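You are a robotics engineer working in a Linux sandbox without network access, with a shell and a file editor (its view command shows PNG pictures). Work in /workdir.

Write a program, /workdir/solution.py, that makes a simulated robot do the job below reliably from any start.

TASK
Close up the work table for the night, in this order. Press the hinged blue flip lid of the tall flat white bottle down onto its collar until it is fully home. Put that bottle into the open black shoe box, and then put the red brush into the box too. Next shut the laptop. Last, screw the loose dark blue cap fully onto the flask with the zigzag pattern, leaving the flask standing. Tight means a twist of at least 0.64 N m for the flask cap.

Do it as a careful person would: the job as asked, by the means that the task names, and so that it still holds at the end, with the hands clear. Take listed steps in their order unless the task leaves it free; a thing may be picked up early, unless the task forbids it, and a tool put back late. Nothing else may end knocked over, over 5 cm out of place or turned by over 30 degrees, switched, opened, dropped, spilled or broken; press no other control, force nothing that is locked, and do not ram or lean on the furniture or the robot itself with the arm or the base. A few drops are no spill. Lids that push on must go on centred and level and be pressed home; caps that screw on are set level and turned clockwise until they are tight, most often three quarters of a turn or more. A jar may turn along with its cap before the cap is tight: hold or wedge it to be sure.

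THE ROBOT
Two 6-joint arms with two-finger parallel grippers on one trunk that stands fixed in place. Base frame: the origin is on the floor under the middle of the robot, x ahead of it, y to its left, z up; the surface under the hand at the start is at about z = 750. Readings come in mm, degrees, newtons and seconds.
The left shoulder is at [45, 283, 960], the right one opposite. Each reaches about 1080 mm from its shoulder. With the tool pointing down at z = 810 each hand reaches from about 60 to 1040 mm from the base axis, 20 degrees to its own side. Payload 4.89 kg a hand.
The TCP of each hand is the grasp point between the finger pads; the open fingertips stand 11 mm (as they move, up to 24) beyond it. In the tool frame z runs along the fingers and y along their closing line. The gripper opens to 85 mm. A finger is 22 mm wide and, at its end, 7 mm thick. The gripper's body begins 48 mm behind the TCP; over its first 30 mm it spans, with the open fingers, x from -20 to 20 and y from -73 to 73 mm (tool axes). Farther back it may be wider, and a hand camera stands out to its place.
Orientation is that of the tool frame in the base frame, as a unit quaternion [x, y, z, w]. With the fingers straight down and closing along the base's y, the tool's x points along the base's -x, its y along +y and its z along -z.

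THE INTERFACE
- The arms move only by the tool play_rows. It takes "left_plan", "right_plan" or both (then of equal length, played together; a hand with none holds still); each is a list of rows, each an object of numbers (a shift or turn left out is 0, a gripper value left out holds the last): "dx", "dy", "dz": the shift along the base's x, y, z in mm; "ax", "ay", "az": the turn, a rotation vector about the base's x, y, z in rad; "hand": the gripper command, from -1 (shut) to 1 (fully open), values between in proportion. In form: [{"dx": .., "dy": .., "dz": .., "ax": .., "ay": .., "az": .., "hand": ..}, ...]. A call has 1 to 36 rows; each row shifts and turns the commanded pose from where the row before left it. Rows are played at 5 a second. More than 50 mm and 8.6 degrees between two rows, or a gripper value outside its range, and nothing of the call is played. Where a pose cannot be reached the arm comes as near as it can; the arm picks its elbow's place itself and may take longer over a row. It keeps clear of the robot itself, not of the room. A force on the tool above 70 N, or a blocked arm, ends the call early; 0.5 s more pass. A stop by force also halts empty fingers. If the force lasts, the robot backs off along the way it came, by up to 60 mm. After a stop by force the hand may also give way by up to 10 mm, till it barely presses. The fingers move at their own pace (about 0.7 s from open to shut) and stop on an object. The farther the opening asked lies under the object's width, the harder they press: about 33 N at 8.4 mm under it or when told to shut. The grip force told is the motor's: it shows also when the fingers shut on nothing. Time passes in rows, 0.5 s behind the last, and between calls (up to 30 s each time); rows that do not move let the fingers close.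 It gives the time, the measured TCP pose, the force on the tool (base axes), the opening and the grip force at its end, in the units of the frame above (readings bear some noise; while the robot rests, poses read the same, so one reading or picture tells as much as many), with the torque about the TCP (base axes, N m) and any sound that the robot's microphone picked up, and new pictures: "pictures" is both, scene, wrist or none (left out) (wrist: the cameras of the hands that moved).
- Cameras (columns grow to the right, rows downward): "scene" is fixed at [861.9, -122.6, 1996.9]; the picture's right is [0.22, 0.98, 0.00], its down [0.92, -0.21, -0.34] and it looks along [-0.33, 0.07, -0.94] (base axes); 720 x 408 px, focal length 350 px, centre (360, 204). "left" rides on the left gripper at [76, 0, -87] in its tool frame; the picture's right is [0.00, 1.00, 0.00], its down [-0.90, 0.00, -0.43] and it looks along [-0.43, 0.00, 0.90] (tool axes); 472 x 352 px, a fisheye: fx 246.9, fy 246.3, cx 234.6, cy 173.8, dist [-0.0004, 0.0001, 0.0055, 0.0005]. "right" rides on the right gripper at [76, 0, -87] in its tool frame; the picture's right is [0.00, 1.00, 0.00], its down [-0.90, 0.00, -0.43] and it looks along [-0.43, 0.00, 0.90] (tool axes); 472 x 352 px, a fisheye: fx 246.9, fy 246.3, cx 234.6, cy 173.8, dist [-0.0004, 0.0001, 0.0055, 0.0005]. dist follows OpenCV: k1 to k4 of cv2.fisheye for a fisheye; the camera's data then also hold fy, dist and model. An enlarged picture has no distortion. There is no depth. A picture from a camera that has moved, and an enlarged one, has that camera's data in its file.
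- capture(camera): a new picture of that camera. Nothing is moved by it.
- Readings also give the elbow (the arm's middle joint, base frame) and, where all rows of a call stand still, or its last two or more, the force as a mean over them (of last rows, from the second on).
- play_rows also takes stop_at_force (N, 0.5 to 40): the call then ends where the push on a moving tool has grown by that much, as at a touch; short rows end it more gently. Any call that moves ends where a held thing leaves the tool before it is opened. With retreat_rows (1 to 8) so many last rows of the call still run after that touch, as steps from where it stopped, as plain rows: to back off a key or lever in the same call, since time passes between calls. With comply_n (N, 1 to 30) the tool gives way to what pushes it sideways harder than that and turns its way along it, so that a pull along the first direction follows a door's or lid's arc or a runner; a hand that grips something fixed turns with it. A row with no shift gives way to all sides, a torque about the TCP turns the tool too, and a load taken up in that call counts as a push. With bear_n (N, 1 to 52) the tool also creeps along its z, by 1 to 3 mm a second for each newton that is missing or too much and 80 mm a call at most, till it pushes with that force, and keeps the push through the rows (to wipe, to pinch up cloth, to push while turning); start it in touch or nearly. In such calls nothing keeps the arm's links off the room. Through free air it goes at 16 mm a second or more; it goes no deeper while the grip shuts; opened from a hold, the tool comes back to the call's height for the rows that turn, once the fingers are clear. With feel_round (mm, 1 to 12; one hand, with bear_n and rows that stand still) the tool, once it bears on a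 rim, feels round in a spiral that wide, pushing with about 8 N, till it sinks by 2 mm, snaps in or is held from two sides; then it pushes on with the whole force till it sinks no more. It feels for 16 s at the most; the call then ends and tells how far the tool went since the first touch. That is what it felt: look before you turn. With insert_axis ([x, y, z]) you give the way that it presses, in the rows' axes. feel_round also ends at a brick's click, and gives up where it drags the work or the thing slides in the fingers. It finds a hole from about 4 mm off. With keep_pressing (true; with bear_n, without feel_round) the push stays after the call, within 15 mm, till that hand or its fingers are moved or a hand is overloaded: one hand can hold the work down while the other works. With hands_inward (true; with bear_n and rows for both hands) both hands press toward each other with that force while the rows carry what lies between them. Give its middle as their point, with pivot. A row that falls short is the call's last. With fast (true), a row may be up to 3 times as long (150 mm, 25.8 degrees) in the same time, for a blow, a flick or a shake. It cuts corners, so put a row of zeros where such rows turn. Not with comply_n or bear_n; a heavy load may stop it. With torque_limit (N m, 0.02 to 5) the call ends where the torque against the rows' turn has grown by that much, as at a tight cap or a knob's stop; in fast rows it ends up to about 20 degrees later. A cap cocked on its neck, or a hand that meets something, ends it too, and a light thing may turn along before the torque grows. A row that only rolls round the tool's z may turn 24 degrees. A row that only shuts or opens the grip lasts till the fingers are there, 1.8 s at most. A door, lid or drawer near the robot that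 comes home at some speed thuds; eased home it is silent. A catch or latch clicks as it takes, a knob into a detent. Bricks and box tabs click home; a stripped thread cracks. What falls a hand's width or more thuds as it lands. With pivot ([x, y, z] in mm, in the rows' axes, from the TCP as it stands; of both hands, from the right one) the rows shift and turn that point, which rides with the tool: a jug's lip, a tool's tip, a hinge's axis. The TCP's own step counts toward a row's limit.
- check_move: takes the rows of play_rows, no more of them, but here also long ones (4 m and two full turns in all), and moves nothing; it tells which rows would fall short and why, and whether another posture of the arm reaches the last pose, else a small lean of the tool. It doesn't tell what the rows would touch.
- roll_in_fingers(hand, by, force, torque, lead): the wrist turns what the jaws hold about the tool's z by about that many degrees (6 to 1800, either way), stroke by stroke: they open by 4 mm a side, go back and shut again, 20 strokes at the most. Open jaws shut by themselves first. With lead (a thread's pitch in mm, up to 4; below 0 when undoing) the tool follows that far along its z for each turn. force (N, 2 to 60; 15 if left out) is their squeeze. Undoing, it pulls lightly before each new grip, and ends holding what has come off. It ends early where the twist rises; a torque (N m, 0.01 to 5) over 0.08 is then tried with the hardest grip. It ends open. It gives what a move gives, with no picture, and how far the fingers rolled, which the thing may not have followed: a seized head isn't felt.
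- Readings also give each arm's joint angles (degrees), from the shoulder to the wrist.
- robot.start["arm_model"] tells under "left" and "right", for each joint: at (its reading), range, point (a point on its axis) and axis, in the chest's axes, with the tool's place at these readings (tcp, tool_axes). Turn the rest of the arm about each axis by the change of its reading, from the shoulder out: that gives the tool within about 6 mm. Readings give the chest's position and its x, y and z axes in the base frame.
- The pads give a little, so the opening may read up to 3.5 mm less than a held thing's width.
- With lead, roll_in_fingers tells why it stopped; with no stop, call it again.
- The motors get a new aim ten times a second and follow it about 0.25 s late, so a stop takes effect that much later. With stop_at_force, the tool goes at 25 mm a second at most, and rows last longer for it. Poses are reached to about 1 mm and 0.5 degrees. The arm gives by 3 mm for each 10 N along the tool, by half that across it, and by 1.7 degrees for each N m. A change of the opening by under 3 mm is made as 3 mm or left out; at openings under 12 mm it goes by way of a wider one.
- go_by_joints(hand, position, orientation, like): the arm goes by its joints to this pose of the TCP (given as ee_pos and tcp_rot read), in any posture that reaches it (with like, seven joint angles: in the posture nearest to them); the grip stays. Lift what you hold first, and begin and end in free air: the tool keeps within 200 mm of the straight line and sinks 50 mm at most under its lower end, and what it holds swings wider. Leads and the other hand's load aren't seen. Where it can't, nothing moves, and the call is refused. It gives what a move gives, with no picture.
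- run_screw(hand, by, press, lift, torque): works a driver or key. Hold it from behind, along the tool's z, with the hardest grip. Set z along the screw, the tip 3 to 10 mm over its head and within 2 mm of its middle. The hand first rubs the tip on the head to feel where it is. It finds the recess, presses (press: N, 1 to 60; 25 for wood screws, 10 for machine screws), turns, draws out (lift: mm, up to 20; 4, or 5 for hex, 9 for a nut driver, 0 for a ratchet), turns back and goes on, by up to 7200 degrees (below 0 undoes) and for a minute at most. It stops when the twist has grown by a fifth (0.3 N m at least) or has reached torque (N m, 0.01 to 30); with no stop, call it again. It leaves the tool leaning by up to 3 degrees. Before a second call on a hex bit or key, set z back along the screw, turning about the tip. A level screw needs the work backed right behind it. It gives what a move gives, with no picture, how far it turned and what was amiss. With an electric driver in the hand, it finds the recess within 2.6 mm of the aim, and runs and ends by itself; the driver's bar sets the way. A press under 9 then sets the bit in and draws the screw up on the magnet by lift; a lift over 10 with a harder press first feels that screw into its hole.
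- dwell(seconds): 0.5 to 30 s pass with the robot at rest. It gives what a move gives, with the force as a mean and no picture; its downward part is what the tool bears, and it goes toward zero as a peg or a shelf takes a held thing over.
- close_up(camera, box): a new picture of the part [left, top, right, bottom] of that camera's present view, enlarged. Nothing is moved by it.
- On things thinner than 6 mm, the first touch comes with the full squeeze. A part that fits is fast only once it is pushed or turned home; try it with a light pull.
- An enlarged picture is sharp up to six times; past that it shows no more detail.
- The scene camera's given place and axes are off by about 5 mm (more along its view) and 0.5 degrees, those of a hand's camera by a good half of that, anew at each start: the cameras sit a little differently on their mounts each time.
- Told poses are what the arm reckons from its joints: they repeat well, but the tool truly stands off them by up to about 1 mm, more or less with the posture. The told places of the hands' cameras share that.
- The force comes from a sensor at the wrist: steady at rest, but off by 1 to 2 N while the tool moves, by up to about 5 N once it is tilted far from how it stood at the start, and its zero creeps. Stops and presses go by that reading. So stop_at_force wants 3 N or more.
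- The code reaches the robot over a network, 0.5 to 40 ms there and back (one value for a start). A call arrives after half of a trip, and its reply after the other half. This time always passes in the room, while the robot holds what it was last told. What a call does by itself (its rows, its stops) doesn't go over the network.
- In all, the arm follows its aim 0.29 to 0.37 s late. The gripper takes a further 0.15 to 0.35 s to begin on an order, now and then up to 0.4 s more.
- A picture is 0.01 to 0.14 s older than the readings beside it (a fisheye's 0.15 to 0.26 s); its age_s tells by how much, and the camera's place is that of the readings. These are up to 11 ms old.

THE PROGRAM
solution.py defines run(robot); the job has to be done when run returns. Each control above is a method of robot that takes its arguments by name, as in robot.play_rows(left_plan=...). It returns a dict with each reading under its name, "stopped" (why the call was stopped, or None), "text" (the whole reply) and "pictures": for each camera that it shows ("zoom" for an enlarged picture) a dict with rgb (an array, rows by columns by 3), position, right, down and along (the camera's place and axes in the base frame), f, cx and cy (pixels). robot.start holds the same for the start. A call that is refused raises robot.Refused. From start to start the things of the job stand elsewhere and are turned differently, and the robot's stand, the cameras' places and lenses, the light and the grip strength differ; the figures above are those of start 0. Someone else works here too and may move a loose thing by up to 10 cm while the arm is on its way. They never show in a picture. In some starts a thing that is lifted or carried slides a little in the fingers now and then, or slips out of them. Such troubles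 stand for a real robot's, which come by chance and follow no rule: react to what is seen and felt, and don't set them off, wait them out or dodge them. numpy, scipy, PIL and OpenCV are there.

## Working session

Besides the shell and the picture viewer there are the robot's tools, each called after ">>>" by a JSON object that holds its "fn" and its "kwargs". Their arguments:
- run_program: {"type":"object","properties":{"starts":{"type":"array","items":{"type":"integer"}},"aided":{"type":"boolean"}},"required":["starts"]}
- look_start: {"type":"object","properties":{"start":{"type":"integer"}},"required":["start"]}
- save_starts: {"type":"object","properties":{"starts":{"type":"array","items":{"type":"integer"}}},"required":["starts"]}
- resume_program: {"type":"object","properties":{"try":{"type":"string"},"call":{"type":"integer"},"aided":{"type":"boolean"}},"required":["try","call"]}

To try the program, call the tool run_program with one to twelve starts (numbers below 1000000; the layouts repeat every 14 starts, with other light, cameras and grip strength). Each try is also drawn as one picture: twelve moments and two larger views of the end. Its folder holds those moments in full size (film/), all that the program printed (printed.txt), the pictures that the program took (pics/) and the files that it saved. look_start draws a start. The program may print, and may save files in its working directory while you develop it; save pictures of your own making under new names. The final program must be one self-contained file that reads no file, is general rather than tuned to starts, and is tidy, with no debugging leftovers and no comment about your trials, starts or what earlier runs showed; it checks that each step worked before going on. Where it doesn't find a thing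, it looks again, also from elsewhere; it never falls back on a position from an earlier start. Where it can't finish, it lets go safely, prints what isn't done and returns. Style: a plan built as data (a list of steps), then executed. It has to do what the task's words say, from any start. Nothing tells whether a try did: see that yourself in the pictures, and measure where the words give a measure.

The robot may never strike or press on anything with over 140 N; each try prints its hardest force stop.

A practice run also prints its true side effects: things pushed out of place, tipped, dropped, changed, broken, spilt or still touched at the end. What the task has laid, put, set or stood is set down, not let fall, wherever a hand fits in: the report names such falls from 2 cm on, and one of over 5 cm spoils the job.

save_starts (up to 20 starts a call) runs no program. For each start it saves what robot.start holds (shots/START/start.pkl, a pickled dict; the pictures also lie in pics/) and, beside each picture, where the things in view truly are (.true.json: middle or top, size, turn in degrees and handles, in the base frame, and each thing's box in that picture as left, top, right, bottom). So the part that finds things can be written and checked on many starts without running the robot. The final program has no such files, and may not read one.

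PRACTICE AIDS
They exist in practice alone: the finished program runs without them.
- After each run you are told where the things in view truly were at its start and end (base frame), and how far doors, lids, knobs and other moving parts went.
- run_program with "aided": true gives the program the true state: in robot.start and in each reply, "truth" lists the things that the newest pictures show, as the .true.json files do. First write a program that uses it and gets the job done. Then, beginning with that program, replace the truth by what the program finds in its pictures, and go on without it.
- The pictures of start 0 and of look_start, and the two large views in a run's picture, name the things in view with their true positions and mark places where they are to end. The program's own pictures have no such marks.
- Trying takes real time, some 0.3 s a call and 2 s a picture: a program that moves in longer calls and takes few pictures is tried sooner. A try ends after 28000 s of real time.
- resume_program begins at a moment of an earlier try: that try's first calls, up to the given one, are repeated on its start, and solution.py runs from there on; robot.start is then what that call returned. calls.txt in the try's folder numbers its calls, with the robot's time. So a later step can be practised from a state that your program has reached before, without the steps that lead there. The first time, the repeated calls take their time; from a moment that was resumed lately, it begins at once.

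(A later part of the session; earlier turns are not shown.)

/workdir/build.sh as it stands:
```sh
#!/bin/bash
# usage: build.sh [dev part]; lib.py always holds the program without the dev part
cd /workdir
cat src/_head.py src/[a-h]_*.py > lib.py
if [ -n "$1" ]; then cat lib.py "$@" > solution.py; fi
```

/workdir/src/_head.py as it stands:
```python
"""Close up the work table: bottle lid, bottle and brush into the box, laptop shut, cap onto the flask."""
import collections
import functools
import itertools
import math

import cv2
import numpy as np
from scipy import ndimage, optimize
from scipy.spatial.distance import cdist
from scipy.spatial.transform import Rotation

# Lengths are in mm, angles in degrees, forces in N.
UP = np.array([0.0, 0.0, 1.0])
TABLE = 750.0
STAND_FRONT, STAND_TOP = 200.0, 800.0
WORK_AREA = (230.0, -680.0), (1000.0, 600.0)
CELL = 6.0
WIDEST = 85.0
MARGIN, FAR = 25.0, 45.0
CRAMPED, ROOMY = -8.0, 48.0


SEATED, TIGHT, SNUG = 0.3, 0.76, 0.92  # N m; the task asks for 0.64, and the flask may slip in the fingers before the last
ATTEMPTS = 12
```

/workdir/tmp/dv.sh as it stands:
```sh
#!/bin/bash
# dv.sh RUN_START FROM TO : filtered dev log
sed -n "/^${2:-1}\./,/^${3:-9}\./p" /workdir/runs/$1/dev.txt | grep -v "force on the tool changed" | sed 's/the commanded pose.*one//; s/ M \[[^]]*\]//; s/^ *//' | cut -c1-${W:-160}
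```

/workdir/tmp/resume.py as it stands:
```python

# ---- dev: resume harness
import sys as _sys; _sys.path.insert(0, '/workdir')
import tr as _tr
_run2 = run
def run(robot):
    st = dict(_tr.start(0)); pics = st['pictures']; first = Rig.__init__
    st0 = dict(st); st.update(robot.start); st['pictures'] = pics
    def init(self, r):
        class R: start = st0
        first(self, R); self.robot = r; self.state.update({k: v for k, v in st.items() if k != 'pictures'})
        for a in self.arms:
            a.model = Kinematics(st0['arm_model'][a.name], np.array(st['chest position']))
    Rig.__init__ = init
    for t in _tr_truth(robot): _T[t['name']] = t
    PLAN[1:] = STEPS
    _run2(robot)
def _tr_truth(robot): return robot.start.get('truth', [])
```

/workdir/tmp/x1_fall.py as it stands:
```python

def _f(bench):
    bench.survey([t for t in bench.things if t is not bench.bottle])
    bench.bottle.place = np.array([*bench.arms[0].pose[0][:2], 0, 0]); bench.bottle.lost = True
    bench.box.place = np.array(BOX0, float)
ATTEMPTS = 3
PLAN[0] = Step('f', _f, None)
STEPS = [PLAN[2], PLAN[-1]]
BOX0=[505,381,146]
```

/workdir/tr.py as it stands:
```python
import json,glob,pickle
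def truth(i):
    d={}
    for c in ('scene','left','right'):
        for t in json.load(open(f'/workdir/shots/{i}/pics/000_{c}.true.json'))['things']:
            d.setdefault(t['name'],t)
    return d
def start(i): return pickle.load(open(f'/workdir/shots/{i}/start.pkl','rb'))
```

```bash
cd /workdir; ./build.sh src/dev.py tmp/resume.py tmp/x1_fall.py; tail -3 solution.py
```

```text
PLAN[0] = Step('f', _f, None)
STEPS = [PLAN[2], PLAN[-1]]
BOX0=[505,381,146]
```

>>> {"fn": "resume_program", "kwargs": {"try": "022_start40", "call": 101, "aided": true}}

```text
start 40: the program ran to its end; ended at 480 s after 190 calls; force stops 0; side effects: none; picture: runs/044_start40/film.png
truly, at the start (base frame, mm): cream cleaner flip lid middle [328.0, -4.0, 974.0], turned to 110.0 degrees (shut 0.0, open 150.0); cream cleaner middle [345.0, 21.0, 853.0], turned 146.0 degrees; shoe box middle [505.0, 381.0, 808.0], turned 146.0 degrees; red sole brush middle [676.0, 9.0, 770.0], turned 78.0 degrees; laptop lid middle [728.0, 268.0, 866.0], turned to 111.0 degrees (shut 0.0, open 111.0); zigzag-patterned flask middle [515.0, -148.0, 850.0], turned 91.0 degrees; foam cleaner pump middle [646.0, 77.0, 908.0], slid to -0.0 (shut 0.0, open 13.0); pump collar middle [650.0, 79.0, 823.0], turned -60.0 degrees; steel bowl middle [687.0, -144.0, 798.0], turned 90.0 degrees; foam cleaner bottle middle [650.0, 79.0, 812.0], turned -60.0 degrees
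truly, at the end (base frame, mm): cream cleaner flip lid middle [420.0, 434.0, 964.0], turned to -0.0 degrees (shut 0.0, open 150.0); cream cleaner middle [420.0, 434.0, 857.0], turned -119.0 degrees; shoe box middle [502.0, 379.0, 808.0], turned 146.0 degrees; red sole brush middle [676.0, 9.0, 770.0], turned 78.0 degrees; laptop lid middle [728.0, 268.0, 866.0], turned to 111.0 degrees (shut 0.0, open 111.0); zigzag-patterned flask middle [515.0, -148.0, 850.0], turned 91.0 degrees
truly, parts that move: cream cleaner flip lid turns from 0 (shut) to 150 (open) degrees: 110 at the start, 0 to 110 on the way, -0 at the end; laptop lid turns from 0 (shut) to 111 (open) degrees: 111 at the start, 111 to 111 on the way, 111 at the end; foam cleaner pump slides from 0 (shut) to 13 (open) mm: -0 at the start, -0 to -0 on the way, -0 at the end; laptop esc key slides from 0 (shut) to 2 (open) mm: -0 at the start, -0 to -0 on the way, -0 at the end; laptop f one key slides from 0 (shut) to 2 (open) mm: -0 at the start, -0 to -0 on the way, -0 at the end; laptop f two key slides from 0 (shut) to 2 (open) mm: -0 at the start, -0 to -0 on the way, -0 at the end; laptop grave key slides from 0 (shut) to 2 (open) mm: -0 at the start, -0 to -0 on the way, -0 at the end; laptop one key slides from 0 (shut) to 2 (open) mm: -0 at the start, -0 to -0 on the way, -0 at the end
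1. f
2. put the bottle into the box
3. take the hands clear
Done.
```

```bash
cd /workdir; W=130 tmp/dv.sh 044_start40 2 3 | grep -v "find.*box"; sed -i 's/^BOX0=.*/BOX0=[429,289,103]/' tmp/x1_fall.py; ./build.sh src/dev.py tmp/resume.py tmp/x1_fall.py
```

```text
2. put the bottle into the box
[find 62] bottle 10v False q0.00 [308. 695.   0.   0.] 
[find 62] brush 10v True q0.82 [681.   7. 170.] err [ 4.5 -1.7  1.7]
[find 62] fallen bottle 10v True q0.69 [483. 195.  42.] err [ 3.9 -1.9  0.4]
[find 71] fallen bottle 3v True q0.83 [482. 196.  42.] err [ 3.  -1.1  0.4]
[best] take the fallen bottle: 51 of 2/2 ['left'] [-68]
[still 74] fallen bottle True q0.31
[truth 81] cream cleaner [481.0, 199.0, 773.0] -> [482.0, 196.0, 773.0] yaw 131.0->131.0 tilt 90
[hold 87 t=303.1] fallen bottle tcp [480. 195. 782.] w 79.2 g 38.4 F [-0.3, 0.7, -8.2] in hand [-1. -0. -3.] tilt 90
[hold 88 t=305.4] fallen bottle tcp [480. 195. 927.] w 79.2 g 39.0 F [0.1, 0.4, -8.4] in hand [-1. -1. -3.] tilt 90
[best] lay the fallen bottle down: 56 of 9/101 [] []
[hold 89 t=310.1] fallen bottle tcp [411. 251. 883.] w 79.2 g 38.8 F [-1.2, -1.3, -7.3] in hand [-0.  0. -3.] tilt 1
[hold 90 t=313.3] fallen bottle tcp [410. 252. 851.] w 79.2 g 38.8 F [-1.1, -0.6, -4.7] in hand [-0.  0. -3.] tilt 1
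[hold 91 t=314.3] fallen bottle tcp [410. 252. 851.] w 79.2 g 38.6 F [-1.1, -1.3, -5.4] in hand [-1.  0. -3.] tilt 1
[hold 92 t=315.3] fallen bottle tcp [410. 252. 852.] w 85.3 g 0.1 F [-1.2, -1.0, -0.2] in hand [-0.  1. -3.] tilt 0
[best] grip the box: 60 of 4/16 ['left'] []
[truth 106] shoe box [521.0, 407.0, 808.0] -> [519.0, 405.0, 808.0] yaw 157.0->156.0 tilt 0
[truth 107] shoe box [519.0, 405.0, 808.0] -> [503.0, 380.0, 808.0] yaw 156.0->146.0 tilt 0
[find 128] bottle 3v True q0.86 [411. 249.  87.   0.] err [ 1.6  0.2 -0.4  0. ]
[find 146] bottle 3v True q0.86 [410. 249.  87.   0.] err [ 1.2  0.4 -0.4  0. ]
[best] put the bottle into the box: 56 of 2/4 ['left'] [45]
[hold 163 t=431.8] bottle tcp [416. 249. 896.] w 45.1 g 39.4 F [0.1, 1.5, -9.3] in hand [-18.  -0.  29.] tilt 0
[hold 164 t=434.2] bottle tcp [ 416.  249. 1043.] w 39.7 g 39.6 F [-0.2, 1.5, -9.5] in hand [-56.   0.  69.] tilt 1
[best] put the bottle into the box: 55 of 3/8 [] []
[hold 165 t=437.8] bottle tcp [ 424.  441. 1034.] w 39.7 g 39.9 F [-0.2, 1.1, -8.6] in hand [-57.  -1.  68.] tilt 0
[hold 166 t=442.2] bottle tcp [424. 439. 950.] w 39.3 g 39.4 F [0.2, 0.7, -8.9] in hand [-60.   0.  71.] tilt 1
[hold 167 t=443.1] bottle tcp [424. 439. 950.] w 39.3 g 40.3 F [0.0, 0.8, -9.1] in hand [-60.  -0.  71.] tilt 1
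[hold 168 t=444.1] bottle tcp [424. 439. 950.] w 39.3 g 39.9 F [0.3, 1.2, -9.2] in hand [-60.  -0.  71.] tilt 1
[hold 169 t=445.4] bottle tcp [424. 439. 950.] w 64.5 g 0.1 F [0.1, 0.9, -2.4] in hand [-61.  -1.  71.] tilt 1
[find 189] bottle 3v True q0.90 [420. 433. 146.   0.] err [ 0.3 -1.  -5.2  0. ]
3. take the hands clear
```

>>> {"fn": "resume_program", "kwargs": {"try": "022_start32", "call": 106, "aided": true}}

```text
start 32: the program ran to its end; ended at 558 s after 208 calls; force stops 0; side effects: none; picture: runs/045_start32/film.png
truly, at the start (base frame, mm): cream cleaner flip lid middle [431.0, 109.0, 974.0], turned to 110.0 degrees (shut 0.0, open 150.0); cream cleaner middle [431.0, 79.0, 853.0], turned -1.0 degrees; shoe box middle [429.0, 289.0, 808.0], turned 103.0 degrees; red sole brush middle [676.0, 59.0, 770.0], turned 78.0 degrees; laptop lid middle [728.0, 318.0, 866.0], turned to 111.0 degrees (shut 0.0, open 111.0); zigzag-patterned flask middle [436.0, -89.0, 850.0], turned -26.0 degrees; foam cleaner pump middle [646.0, 127.0, 908.0], slid to -0.0 (shut 0.0, open 13.0); pump collar middle [650.0, 129.0, 823.0], turned -60.0 degrees
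truly, at the end (base frame, mm): cream cleaner flip lid middle [402.0, 383.0, 964.0], turned to -0.0 degrees (shut 0.0, open 150.0); cream cleaner middle [402.0, 383.0, 857.0], turned 15.0 degrees; shoe box middle [426.0, 285.0, 808.0], turned 103.0 degrees; red sole brush middle [676.0, 59.0, 770.0], turned 78.0 degrees; laptop lid middle [728.0, 318.0, 866.0], turned to 111.0 degrees (shut 0.0, open 111.0); zigzag-patterned flask middle [436.0, -89.0, 850.0], turned -26.0 degrees
truly, parts that move: cream cleaner flip lid turns from 0 (shut) to 150 (open) degrees: 110 at the start, 0 to 110 on the way, -0 at the end; laptop lid turns from 0 (shut) to 111 (open) degrees: 111 at the start, 111 to 111 on the way, 111 at the end; foam cleaner pump slides from 0 (shut) to 13 (open) mm: -0 at the start, -0 to -0 on the way, -0 at the end; laptop esc key slides from 0 (shut) to 2 (open) mm: -0 at the start, -0 to -0 on the way, -0 at the end; laptop f one key slides from 0 (shut) to 2 (open) mm: -0 at the start, -0 to -0 on the way, -0 at the end; laptop grave key slides from 0 (shut) to 2 (open) mm: -0 at the start, -0 to -0 on the way, -0 at the end; laptop f two key slides from 0 (shut) to 2 (open) mm: -0 at the start, -0 to -0 on the way, -0 at the end; laptop one key slides from 0 (shut) to 2 (open) mm: -0 at the start, -0 to -0 on the way, -0 at the end
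1. f
2. put the bottle into the box
3. take the hands clear
Done.
```

```bash
cd /workdir; W=130 tmp/dv.sh 045_start32 2 3 | grep -v "find.*box" | head -60; ls runs | tail -3
```

```text
2. put the bottle into the box
[find 62] bottle 10v False q0.00 [307. 695.   0.   0.] 
[find 62] brush 10v True q0.75 [678.  59. 172.] err [2.1 0.  4. ]
[find 62] fallen bottle 10v True q0.68 [548. 127.  59.] err [ 2.8 -3.3  1. ]
[find 71] fallen bottle 3v True q0.68 [549. 130.  59.] err [ 2.9 -0.1  1.1]
[best] slide the fallen bottle out: 84 of 40/40 ['left'] []
[truth 76] cream cleaner [547.0, 132.0, 773.0] -> [476.0, 68.0, 773.0] yaw 148.0->145.0 tilt 90
[find 87] fallen bottle 3v True q0.66 [480.  67.  55.] err [4.6 1.6 0.3]
[best] take the fallen bottle: 53 of 8/8 ['right'] [-68]
[truth 98] cream cleaner [477.0, 67.0, 773.0] -> [478.0, 65.0, 773.0] yaw 145.0->144.0 tilt 90
[hold 104 t=361.4] fallen bottle tcp [479.  65. 781.] w 78.8 g 26.7 F [-0.7, -0.2, -5.9] in hand [ 1. -0. -1.] tilt 90
[hold 105 t=364.4] fallen bottle tcp [ 480.   65. 1001.] w 78.8 g 26.3 F [-0.4, -0.9, -6.2] in hand [ 0. -1.  0.] tilt 90
[best] lay the fallen bottle down: 54 of 11/85 [] []
[hold 106 t=371.1] fallen bottle tcp [500.   7. 883.] w 78.8 g 26.6 F [-1.8, -2.5, -3.3] in hand [-0.  1.  0.] tilt 0
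[hold 107 t=374.0] fallen bottle tcp [500.   9. 853.] w 78.8 g 26.0 F [-2.3, -2.0, -1.3] in hand [ 0. -0.  0.] tilt 0
[hold 108 t=375.1] fallen bottle tcp [500.   9. 853.] w 78.8 g 26.3 F [-2.0, -2.3, -0.9] in hand [-0.  1.  1.] tilt 0
[hold 109 t=376.2] fallen bottle tcp [500.   9. 853.] w 85.1 g 0.0 F [-1.6, -2.6, 3.9] in hand [-0.  1.  1.] tilt 0
[best] grip the box: 60 of 10/16 ['left'] []
[truth 124] shoe box [409.0, 431.0, 808.0] -> [407.0, 429.0, 808.0] yaw 115.0->115.0 tilt 0
[truth 125] shoe box [407.0, 429.0, 808.0] -> [426.0, 286.0, 808.0] yaw 115.0->103.0 tilt 0
[find 146] bottle 3v True q0.75 [502.   6. -80.   0.] err [ 0.7 -1.8 -1.9  0. ]
[find 164] bottle 3v True q0.75 [501.   7. -80.   0.] err [-0.  -0.9 -1.9  0. ]
[best] put the bottle into the box: 61 of 10/10 ['left'] [45]
[hold 181 t=505.0] bottle tcp [506.   8. 895.] w 45.1 g 27.2 F [0.5, -0.9, -7.2] in hand [-20.  -0.  28.] tilt 1
[hold 182 t=505.8] bottle tcp [507.   8. 909.] w 45.1 g 26.3 F [1.3, -0.7, -7.5] in hand [-20.  -0.  28.] tilt 1
[best] put the bottle into the box: 53 of 3/8 [] []
[hold 183 t=513.3] bottle tcp [ 408.  384. 1034.] w 45.1 g 27.0 F [1.0, -0.9, -6.9] in hand [-19.   0.  28.] tilt 0
[hold 184 t=517.5] bottle tcp [408. 384. 942.] w 45.1 g 26.9 F [1.1, -0.8, -7.0] in hand [-20.   1.  28.] tilt 1
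[hold 185 t=522.0] bottle tcp [408. 384. 890.] w 45.1 g 26.6 F [1.1, -0.9, -7.2] in hand [-19.   0.  28.] tilt 0
[hold 186 t=522.9] bottle tcp [408. 384. 890.] w 45.1 g 27.0 F [1.2, -1.1, -7.2] in hand [-20.   0.  28.] tilt 0
[hold 187 t=524.1] bottle tcp [408. 384. 891.] w 64.0 g 0.1 F [1.2, -1.0, -0.3] in hand [-20.   0.  28.] tilt 0
[find 207] bottle 3v True q0.72 [404. 382. 283.   0.] err [ 1.6 -1.5 -2.   0. ]
3. take the hands clear
043_start70
044_start40
045_start32
```

```bash
cd /workdir; ls; wc -l src/*.py; cat build.sh
```

```text
__pycache__
build.sh
data.py
dev.txt
ed.py
fake.py
lib.py
logv.py
pics
res.sh
runs
shots
solution.py
src
start0
tmp
tools_mont.py
tr.py
    25 src/_head.py
   114 src/a_geometry.py
   280 src/b_robot.py
   226 src/c_view.py
    47 src/d1.py
   409 src/d_things.py
    74 src/dev.py
    35 src/e1.py
    36 src/e2.py
    23 src/e3.py
    55 src/e4.py
    30 src/e5.py
    15 src/e6.py
    15 src/e7.py
   215 src/e_bench.py
   365 src/f_steps.py
   202 src/g_cap.py
    65 src/h_plan.py
    43 src/x_core.py
  2274 total
#!/bin/bash
# usage: build.sh [dev part]; lib.py always holds the program without the dev part
cd /workdir
cat src/_head.py src/[a-h]_*.py > lib.py
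if [ -n "$1" ]; then cat lib.py "$@" > solution.py; fi
```

```bash
cd /workdir; cat src/_head.py src/a_geometry.py src/b_robot.py
```

```text
"""Close up the work table: bottle lid, bottle and brush into the box, laptop shut, cap onto the flask."""
import collections
import functools
import itertools
import math

import cv2
import numpy as np
from scipy import ndimage, optimize
from scipy.spatial.distance import cdist
from scipy.spatial.transform import Rotation

# Lengths are in mm, angles in degrees, forces in N.
UP = np.array([0.0, 0.0, 1.0])
TABLE = 750.0
STAND_FRONT, STAND_TOP = 200.0, 800.0
WORK_AREA = (230.0, -680.0), (1000.0, 600.0)
CELL = 6.0
WIDEST = 85.0
MARGIN, FAR = 25.0, 45.0
CRAMPED, ROOMY = -8.0, 48.0


SEATED, TIGHT, SNUG = 0.3, 0.76, 0.92  # N m; the task asks for 0.64, and the flask may slip in the fingers before the last
ATTEMPTS = 12
# --------------------------------------------------------------------------- geometry

def unit(v):
    v = np.asarray(v, float)
    return v / max(np.linalg.norm(v), 1e-9)


def wrap(degrees, period=360.0):
    return (degrees + period / 2) % period - period / 2


def heading(degrees):
    return np.array([math.cos(math.radians(degrees)), math.sin(math.radians(degrees)), 0.0])


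def azimuth(v):
    return math.degrees(math.atan2(v[1], v[0]))


def at(point, z):
    """The point over or under `point` at the height z."""
    return np.array([point[0], point[1], z], float)


def apart(a, b):
    """Distance between two points as seen from above."""
    return math.hypot(a[0] - b[0], a[1] - b[1])


def cross(a, b):
    return np.array([a[1] * b[2] - a[2] * b[1], a[2] * b[0] - a[0] * b[2], a[0] * b[1] - a[1] * b[0]])


def turn(axis, degrees):
    """Matrix of a turn about an axis."""
    return cv2.Rodrigues(unit(axis) * math.radians(degrees))[0]


def angle_about(axis, a, b):
    """The turn about a unit axis that takes the direction a to b."""
    return math.degrees(math.atan2(axis @ cross(a, b), a @ b - (axis @ a) * (axis @ b)))


def pointing(yaw, lean=0.0):
    """Tool axes with the fingers down and the camera opposite `yaw`; they then swing by `lean` toward `yaw`."""
    return turn(UP, yaw) @ turn([0, 1, 0], -lean) @ np.diag([-1.0, 1.0, -1.0])


def between(start, end, step=40.0, angle=8.0):
    """Poses on the straight way from one pose to another, without the first."""
    shift = end[0] - start[0]
    spin = Rotation.from_matrix(end[1] @ start[1].T).as_rotvec()
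    count = int(max(1, math.ceil(np.linalg.norm(shift) / step), math.ceil(math.degrees(np.linalg.norm(spin)) / angle)))
    return [(start[0] + shift * k / count, cv2.Rodrigues(spin * k / count)[0] @ start[1]) for k in range(1, count + 1)]


class Kinematics:
    """One arm: three parallel pitch joints between a base joint and a two-joint wrist."""

    def __init__(self, model, chest):
        real = [i for i, (low, high) in enumerate(model["range"]) if high > low]
        self.real = real
        self.rest = np.array(model["at"])[real]
        self.limits = np.array(model["range"])[real]
        self.point = np.array(model["point"])[real] + chest
        self.axis = np.array([unit(a) for a in np.array(model["axis"])[real]])
        self.tcp = np.array(model["tcp"]) + chest
        self.tool = Rotation.from_matrix(np.array(model["tool_axes"]).T).as_matrix()
        self.wrist = self.point[4] + self.axis[4] * ((self.point[5] - self.point[4]) @ self.axis[4])
        self.base = self.point[0]

    def links(self, joints):
        """Shoulder, elbow and the three wrist points at these joint angles."""
        rot, shift, places = np.eye(3), np.zeros(3), []
        for point, axis, change in zip(self.point[:5], self.axis, joints - self.rest):
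            places.append(rot @ point + shift)
            rot = rot @ turn(axis, change)
            shift = places[-1] - rot @ point
        return np.array(places[1:] + [rot @ self.wrist + shift])

    def solve(self, position, rot, flipped=False):
        """Joint angles (elbow up) for a pose, or None; `flipped` picks the wrist's other posture."""
        point, axis, pitch_axis = self.point, self.axis, self.axis[1]
        whole = rot @ self.tool.T
        reach = position + whole @ (self.wrist - self.tcp) - self.base
        aside = pitch_axis @ (self.wrist - self.base) / max(math.hypot(*reach[:2]), 1e-6)
        if abs(aside) > 0.9:
            return None
        swing = angle_about(axis[0], pitch_axis, heading(azimuth(reach) + 90 - math.degrees(math.asin(aside))))
        swung = turn(axis[0], swing)
        roll_axis = swung.T @ whole @ axis[5]
        side = np.sign(axis[4] @ cross(pitch_axis, axis[5])) * (-1 if flipped else 1)
        pitch = angle_about(pitch_axis, axis[4], side * unit(cross(pitch_axis, roll_axis)))
        pitched = turn(pitch_axis, pitch)
        bend = angle_about(axis[4], axis[5], pitched.T @ roll_axis)
        left_over = (swung @ pitched @ turn(axis[4], bend)).T @ whole
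        roll = angle_about(axis[5], self.tool[:, 0], left_over @ self.tool[:, 0])
        goal = self.base + swung.T @ reach - pitched @ (self.wrist - point[3]) - point[1]
        upper, fore, goal = (v - pitch_axis * (v @ pitch_axis) for v in (point[2] - point[1], point[3] - point[2], goal))
        cosine = (goal @ goal - upper @ upper - fore @ fore) / (2 * np.linalg.norm(upper) * np.linalg.norm(fore))
        if abs(cosine) > 1:
            return None
        elbow = math.degrees(math.acos(cosine)) - angle_about(pitch_axis, upper, fore)
        shoulder = angle_about(pitch_axis, upper + turn(pitch_axis, elbow) @ fore, goal)
        tilt = (pitch - shoulder - elbow) * np.sign(axis[3] @ pitch_axis)
        middle = self.limits.mean(axis=1)
        return middle + wrap(self.rest + [swing, shoulder, elbow, tilt, bend, roll] - middle)

    def slack(self, joints):
        """Degrees left to the nearest joint end, stretched elbow or straight wrist."""
        if joints is None:
            return -180.0
        ends = np.minimum(joints - self.limits[:, 0], self.limits[:, 1] - joints)
        return min(ends.min(), ends[2] - 5, joints[2] - 15, abs(joints[4]) - 12)


# --------------------------------------------------------------------------- room for the arms

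def fingertip(opening):
    """How far the fingertips stand beyond the TCP."""
    return float(np.interp(opening, [0, 38, 66, 85], [23.4, 22.0, 17.0, 10.5]))


@functools.lru_cache(maxsize=64)
def gripper_balls(opening):
    """The hand as balls (x, y, z, radius) in its tool frame."""
    pad, tip = opening / 2, fingertip(opening)
    half = [(x, pad + 5, tip - z, 7) for x in (-5, 5) for z in (7, 18, 30)]
    half += [(0, pad + 10, tip - 45, 16), (0, pad + 22, tip - 51, 14), (0, pad / 2 + 10, -52, 19),
             (0, pad / 2 + 40, -62, 14), (0, pad / 4 + 50, -84, 14), (0, 22, -80, 24), (-41, 7, -100, 16),
             (-41, 7, -115, 16), (84, 3, -104, 18)]
    middle = [(0, 0, -70, 22), (6, 0, -63, 15), (0, 0, -125, 39), (0, 0, -150, 39), (0, 0, -175, 39), (0, 0, -205, 42), (55, 0, -119, 10)]
    return np.array(half + [(x, -y, z, r) for x, y, z, r in half] + middle, float)


def arm_balls(links):
    """The arm's links as balls in the base frame."""
    shoulder, elbow, first, second, third = links
    across, down = unit(second - first), unit(third - second)
    pieces = [(shoulder, elbow + 135 * across, 62, 8), (elbow + 135 * across, elbow, 62, 3), (elbow, first, 46, 10),
              (first - 25 * across, second, 52, 4), (second - 20 * down, third + 20 * down, 50, 4)]
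    return np.vstack([np.column_stack([np.linspace(a, b, count), np.full(count, radius)]) for a, b, radius, count in pieces])


def gap_to_itself(balls, pose):
    """The room that an arm's balls (links, then hand) leave to the robot's own rules against folding up."""
    upper_arm, forearm, wrist, hand = np.split(balls, [8, 21, 29])
    flange = cdist([backed(pose, 160)[0]], np.linspace(forearm[3, :3], forearm[-1, :3], 30)).min()
    return min(3 * (flange - 126), gap_between(hand, forearm), gap_between(np.vstack([wrist, hand]), upper_arm) - 24)


def composed(frame, pose):
    """A pose given in a frame, in the base frame."""
    return frame[0] + frame[1] @ pose[0], frame[1] @ pose[1]


def inverse(pose):
    return -pose[1].T @ pose[0], pose[1].T


def raised(pose, height):
    return pose[0] + height * UP, pose[1]


def backed(pose, distance):
    """The pose drawn back along the fingers."""
    return pose[0] - distance * pose[1][:, 2], pose[1]


def alike(pose, other):
    return np.linalg.norm(pose[0] - other[0]) < 22 and np.trace(pose[1].T @ other[1]) > 2.95


def placed(balls, pose):
    """Balls given in a frame, in the base frame."""
    return np.column_stack([balls[:, :3] @ pose[1].T + pose[0], balls[:, 3]])


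def gap_to_posts(balls, posts):
    """Least gap between balls and upright posts (x, y, top, radius); a post as wide as a bowl narrows toward its foot."""
    balls = balls[balls[:, 2] - balls[:, 3] < posts[:, 2].max(initial=0) + FAR]
    if len(balls):
        low, high = (balls[:, :3] - balls[:, 3:]).min(axis=0) - FAR, (balls[:, :2] + balls[:, 3:]).max(axis=0) + FAR
        posts = posts[(posts[:, :3] + posts[:, 3:] > low).all(axis=1) & (posts[:, :2] - posts[:, 3:] < high).all(axis=1)]
    if not len(balls) or not len(posts):
        return FAR
    above = balls[:, 2, None] - posts[:, 2]
    radii = posts[:, 3] + 0.4 * (posts[:, 3] > 100) * np.minimum(above + balls[:, 3, None], 0)
    beside = np.maximum(cdist(balls[:, :2], posts[:, :2]) - radii, 0)
    return min(FAR, float((np.hypot(beside, np.maximum(above, 0)) - balls[:, 3, None]).min()))


def gap_between(balls, others):
    return float((cdist(balls[:, :3], others[:, :3]) - balls[:, 3, None] - others[:, 3]).min())


class Failed(Exception):
    """An attempt at a step did not work."""


class Arm:
    """One arm: its readings, what it could do, and its moves."""

    def __init__(self, rig, name):
        self.rig, self.name = rig, name
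        self.model = Kinematics(rig.state["arm_model"][name], np.array(rig.state["chest position"]))
        self.outward = math.copysign(1, self.model.base[1])
        self.camera = self.pose[1].T @ (rig.state["pictures"][name]["position"] - self.pose[0])
        self.parking = at(self.model.base + 370 * heading(48 * self.outward), TABLE + 440), pointing(20 * self.outward)
        self.parked = self.balls(self.parking, WIDEST)
        self.held, self.grasp, self.load = None, None, np.zeros((0, 4))
        self.shunned = []  # poses that the hand was kept from

    def read(self, what):
        return self.rig.state[f"{self.name}_{what}"]

    @property
    def other(self):
        return next(arm for arm in self.rig.arms if arm is not self)

    @property
    def pose(self):
        return np.array(self.read("ee_pos")), Rotation.from_quat(self.read("tcp_rot")).as_matrix()

    @property
    def opening(self):
        return self.read("grip_width")

    def holds(self, thing, grasp=None):
        """Note what is in the fingers; with a grasp it is carried along."""
        self.held, self.grasp, self.load = thing, grasp, np.zeros((0, 4))
        if grasp is not None:
            self.load = placed(np.vstack([thing.balls(), thing.balls() - [0, 0, thing.slide / 2, 0]]), inverse(grasp))

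    def bearing(self, point):
        return azimuth(point - self.model.base)

    def balls(self, pose, opening):
        """Arm and hand at a pose that is within reach."""
        return np.vstack([arm_balls(self.model.links(self.model.solve(*pose))), placed(gripper_balls(opening), pose)])

    def body(self):
        joints = np.array(self.read("joint angles"))[self.model.real]
        hand = np.vstack([gripper_balls(self.opening), self.load])
        return np.vstack([arm_balls(self.model.links(joints)), placed(hand, self.pose)])

    def resting(self):
        """The arm's balls while the other arm works."""
        return self.parked if self.held is None else self.body()

    def reaches(self, poses, slack=4.0):
        """Whether the joints can follow these neighbouring poses with some degrees to spare."""
        last = None
        for pose in poses:
            joints = self.model.solve(*pose)
            if self.model.slack(joints) < slack or (last is not None and np.abs(joints - last).max() > 60):
                return False
            last = joints
        return True

    def room(self, poses, obstacles, opening, load=None, other=None):
        """Least gaps along the poses: to known things, furniture and the other arm's balls; to the clutter."""
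        if not self.reaches(poses):
            return np.full(2, -math.inf)
        least = np.full(2, FAR)
        if other is not None:
            other = other + np.outer(other[:, 3] > 60, [0, 0, 0, 36])  # the robot keeps farther from its upper arms
        for pose in poses:
            balls = self.balls(pose, opening)
            if gap_to_itself(balls, pose) < 2:
                return np.full(2, -math.inf)
            bulky = balls[balls[:, 3] > 17]
            floor = np.where(bulky[:, 0] < STAND_FRONT + bulky[:, 3], STAND_TOP, TABLE)
            balls = balls if load is None else np.vstack([balls, placed(load, pose)])
            least = np.minimum(least, [gap_to_posts(balls, posts) for posts in obstacles])
            least[0] = min(least[0], (bulky[:, 2] - bulky[:, 3] - floor).min(), FAR if other is None else gap_between(balls, other))
        return least

    def route(self, start, goal, height, tuck):
        """Poses up to a height, round the arm's base (nearer to it by `tuck`) and down to the goal, turning the way the wrist allows."""
        def polar(pose):
            yaw = azimuth(pose[1][:, 1]) - 90
            lean = math.degrees(math.atan2(pose[1][:, 2] @ heading(yaw), -pose[1][2, 2]))
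            roll = self.model.solve(at(pose[0], TABLE + 200), pointing(yaw))
            bearing = self.bearing(pose[0])
            turned = wrap(yaw - bearing) if roll is None else self.outward * roll[5] + wrap(yaw - bearing - self.outward * roll[5])
            return np.array([apart(pose[0], self.model.base), bearing, max(pose[0][2], height), turned, lean])

        def pose_of(radius, bearing, z, turned, lean):
            return at(self.model.base + radius * heading(bearing), z), pointing(bearing + turned, lean)

        rows = np.linspace(polar(start), polar(goal), 13)
        rows[:, 0] -= tuck * np.sin(np.linspace(0, math.pi, len(rows)))
        corners = [start, *(pose_of(*row) for row in rows), goal]
        return thinned([pose for a, b in zip(corners, corners[1:]) for pose in between(a, b, 10, 2)], start)

    def find_route(self, goal, obstacles):
        """The lowest route that keeps the margin, or as much of it as its ends do; else the roomiest that is safe, or None."""
        start, other = self.pose, self.other.body()
        first, last = (self.room([pose], obstacles, self.opening, self.load, other) for pose in (start, goal))
        if last[0] < 0:
            return None
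        wanted = np.minimum(MARGIN, (np.minimum(first, last) if first[0] > -math.inf else last) - 3)
        tight = []
        for tuck, height in itertools.product((0, 120, 200, -120), np.arange(min(start[0][2], goal[0][2]), TABLE + 560, 25)):
            poses = self.route(start, goal, height, tuck)
            room = self.room(poses, obstacles, self.opening, self.load, other)
            if (room >= wanted).all():
                return poses
            if (room >= np.minimum(wanted - 5, 8)).all() and (room >= np.minimum(wanted, 0)).all():
                tight.append(((room - wanted).min(), poses))
        return max(tight, key=lambda each: each[0], default=(0, None))[1]

    def rows(self, poses, step, angle=8.0):
        rows, last = [], self.pose
        for corner in poses:
            for pose in between(last, corner, step, angle):
                spin = Rotation.from_matrix(pose[1] @ last[1].T).as_rotvec()
                rows.append(dict(zip(("dx", "dy", "dz", "ax", "ay", "az"), map(float, [*(pose[0] - last[0]), *spin]))))
                last = pose
        return rows

    def play(self, rows, **options):
        """Play rows in as many calls as they need; True if all were played."""
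        for first in range(0, len(rows), 36):
            if self.rig.call("play_rows", **{f"{self.name}_plan": rows[first:first + 36]}, **options)["stopped"]:
                return False
        return True

    def follow(self, poses, step=45.0, **options):
        """Go through the poses on straight lines; True if nothing kept the hand from the last."""
        return self.play(self.rows(poses, step), **options) and np.linalg.norm(self.pose[0] - poses[-1][0]) < 8

    def touch(self, pose, step, force):
        """Feel toward a pose; True if the hand met something. A load that slides stops it too, but not twice at one spot."""
        last = None
        for _ in range(4):
            self.follow([pose], step, stop_at_force=force)
            if "force" not in (self.rig.state["stopped"] or ""):
                return False
            if last is not None and np.linalg.norm(self.pose[0] - last) < 3:
                break
            last = self.pose[0]
        return True

    def shift(self, by, step=45.0, **options):
        position, rot = self.pose
        return self.follow([(position + by, rot)], step, **options)

    def settle(self, pose, tolerance=0.6):
        """Take out what a move or a load has left between the hand and a pose."""
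        for _ in range(3):
            if np.linalg.norm(self.pose[0] - pose[0]) < tolerance:
                return
            self.follow([pose])

    def open(self, width):
        if abs(self.opening - width) > 2:
            self.play([{"hand": 2 * width / WIDEST - 1}])

    def squeeze(self):
        """Shut the jaws; returns their opening."""
        self.play([{"hand": -1.0}])
        return self.opening

    def twist(self):
        """The torque about the upright at rest."""
        self.play([{"dx": 0.0}] * 3)
        return self.read("moment")[2]


def thinned(poses, start):
    """As few of a path's close poses as keep its rows short enough and its corners."""
    kept, last = [], start
    for pose, ahead in zip(poses, poses[1:]):
        came, goes = pose[0] - last[0], ahead[0] - pose[0]
        corner = np.linalg.norm(came) > 3 and np.linalg.norm(goes) > 1 and unit(came) @ unit(goes) < 0.8
        if corner or len(between(last, ahead, 44, 8)) > 1:
            kept.append(pose)
            last = pose
    return kept + poses[-1:]


class Rig:
    """The robot, with its newest readings."""

    def __init__(self, robot):
        self.robot, self.state = robot, dict(robot.start)
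        self.arms = [Arm(self, "left"), Arm(self, "right")]

    def call(self, name, **arguments):
        reply = getattr(self.robot, name)(**arguments)
        self.state.update(reply)
        return reply
```

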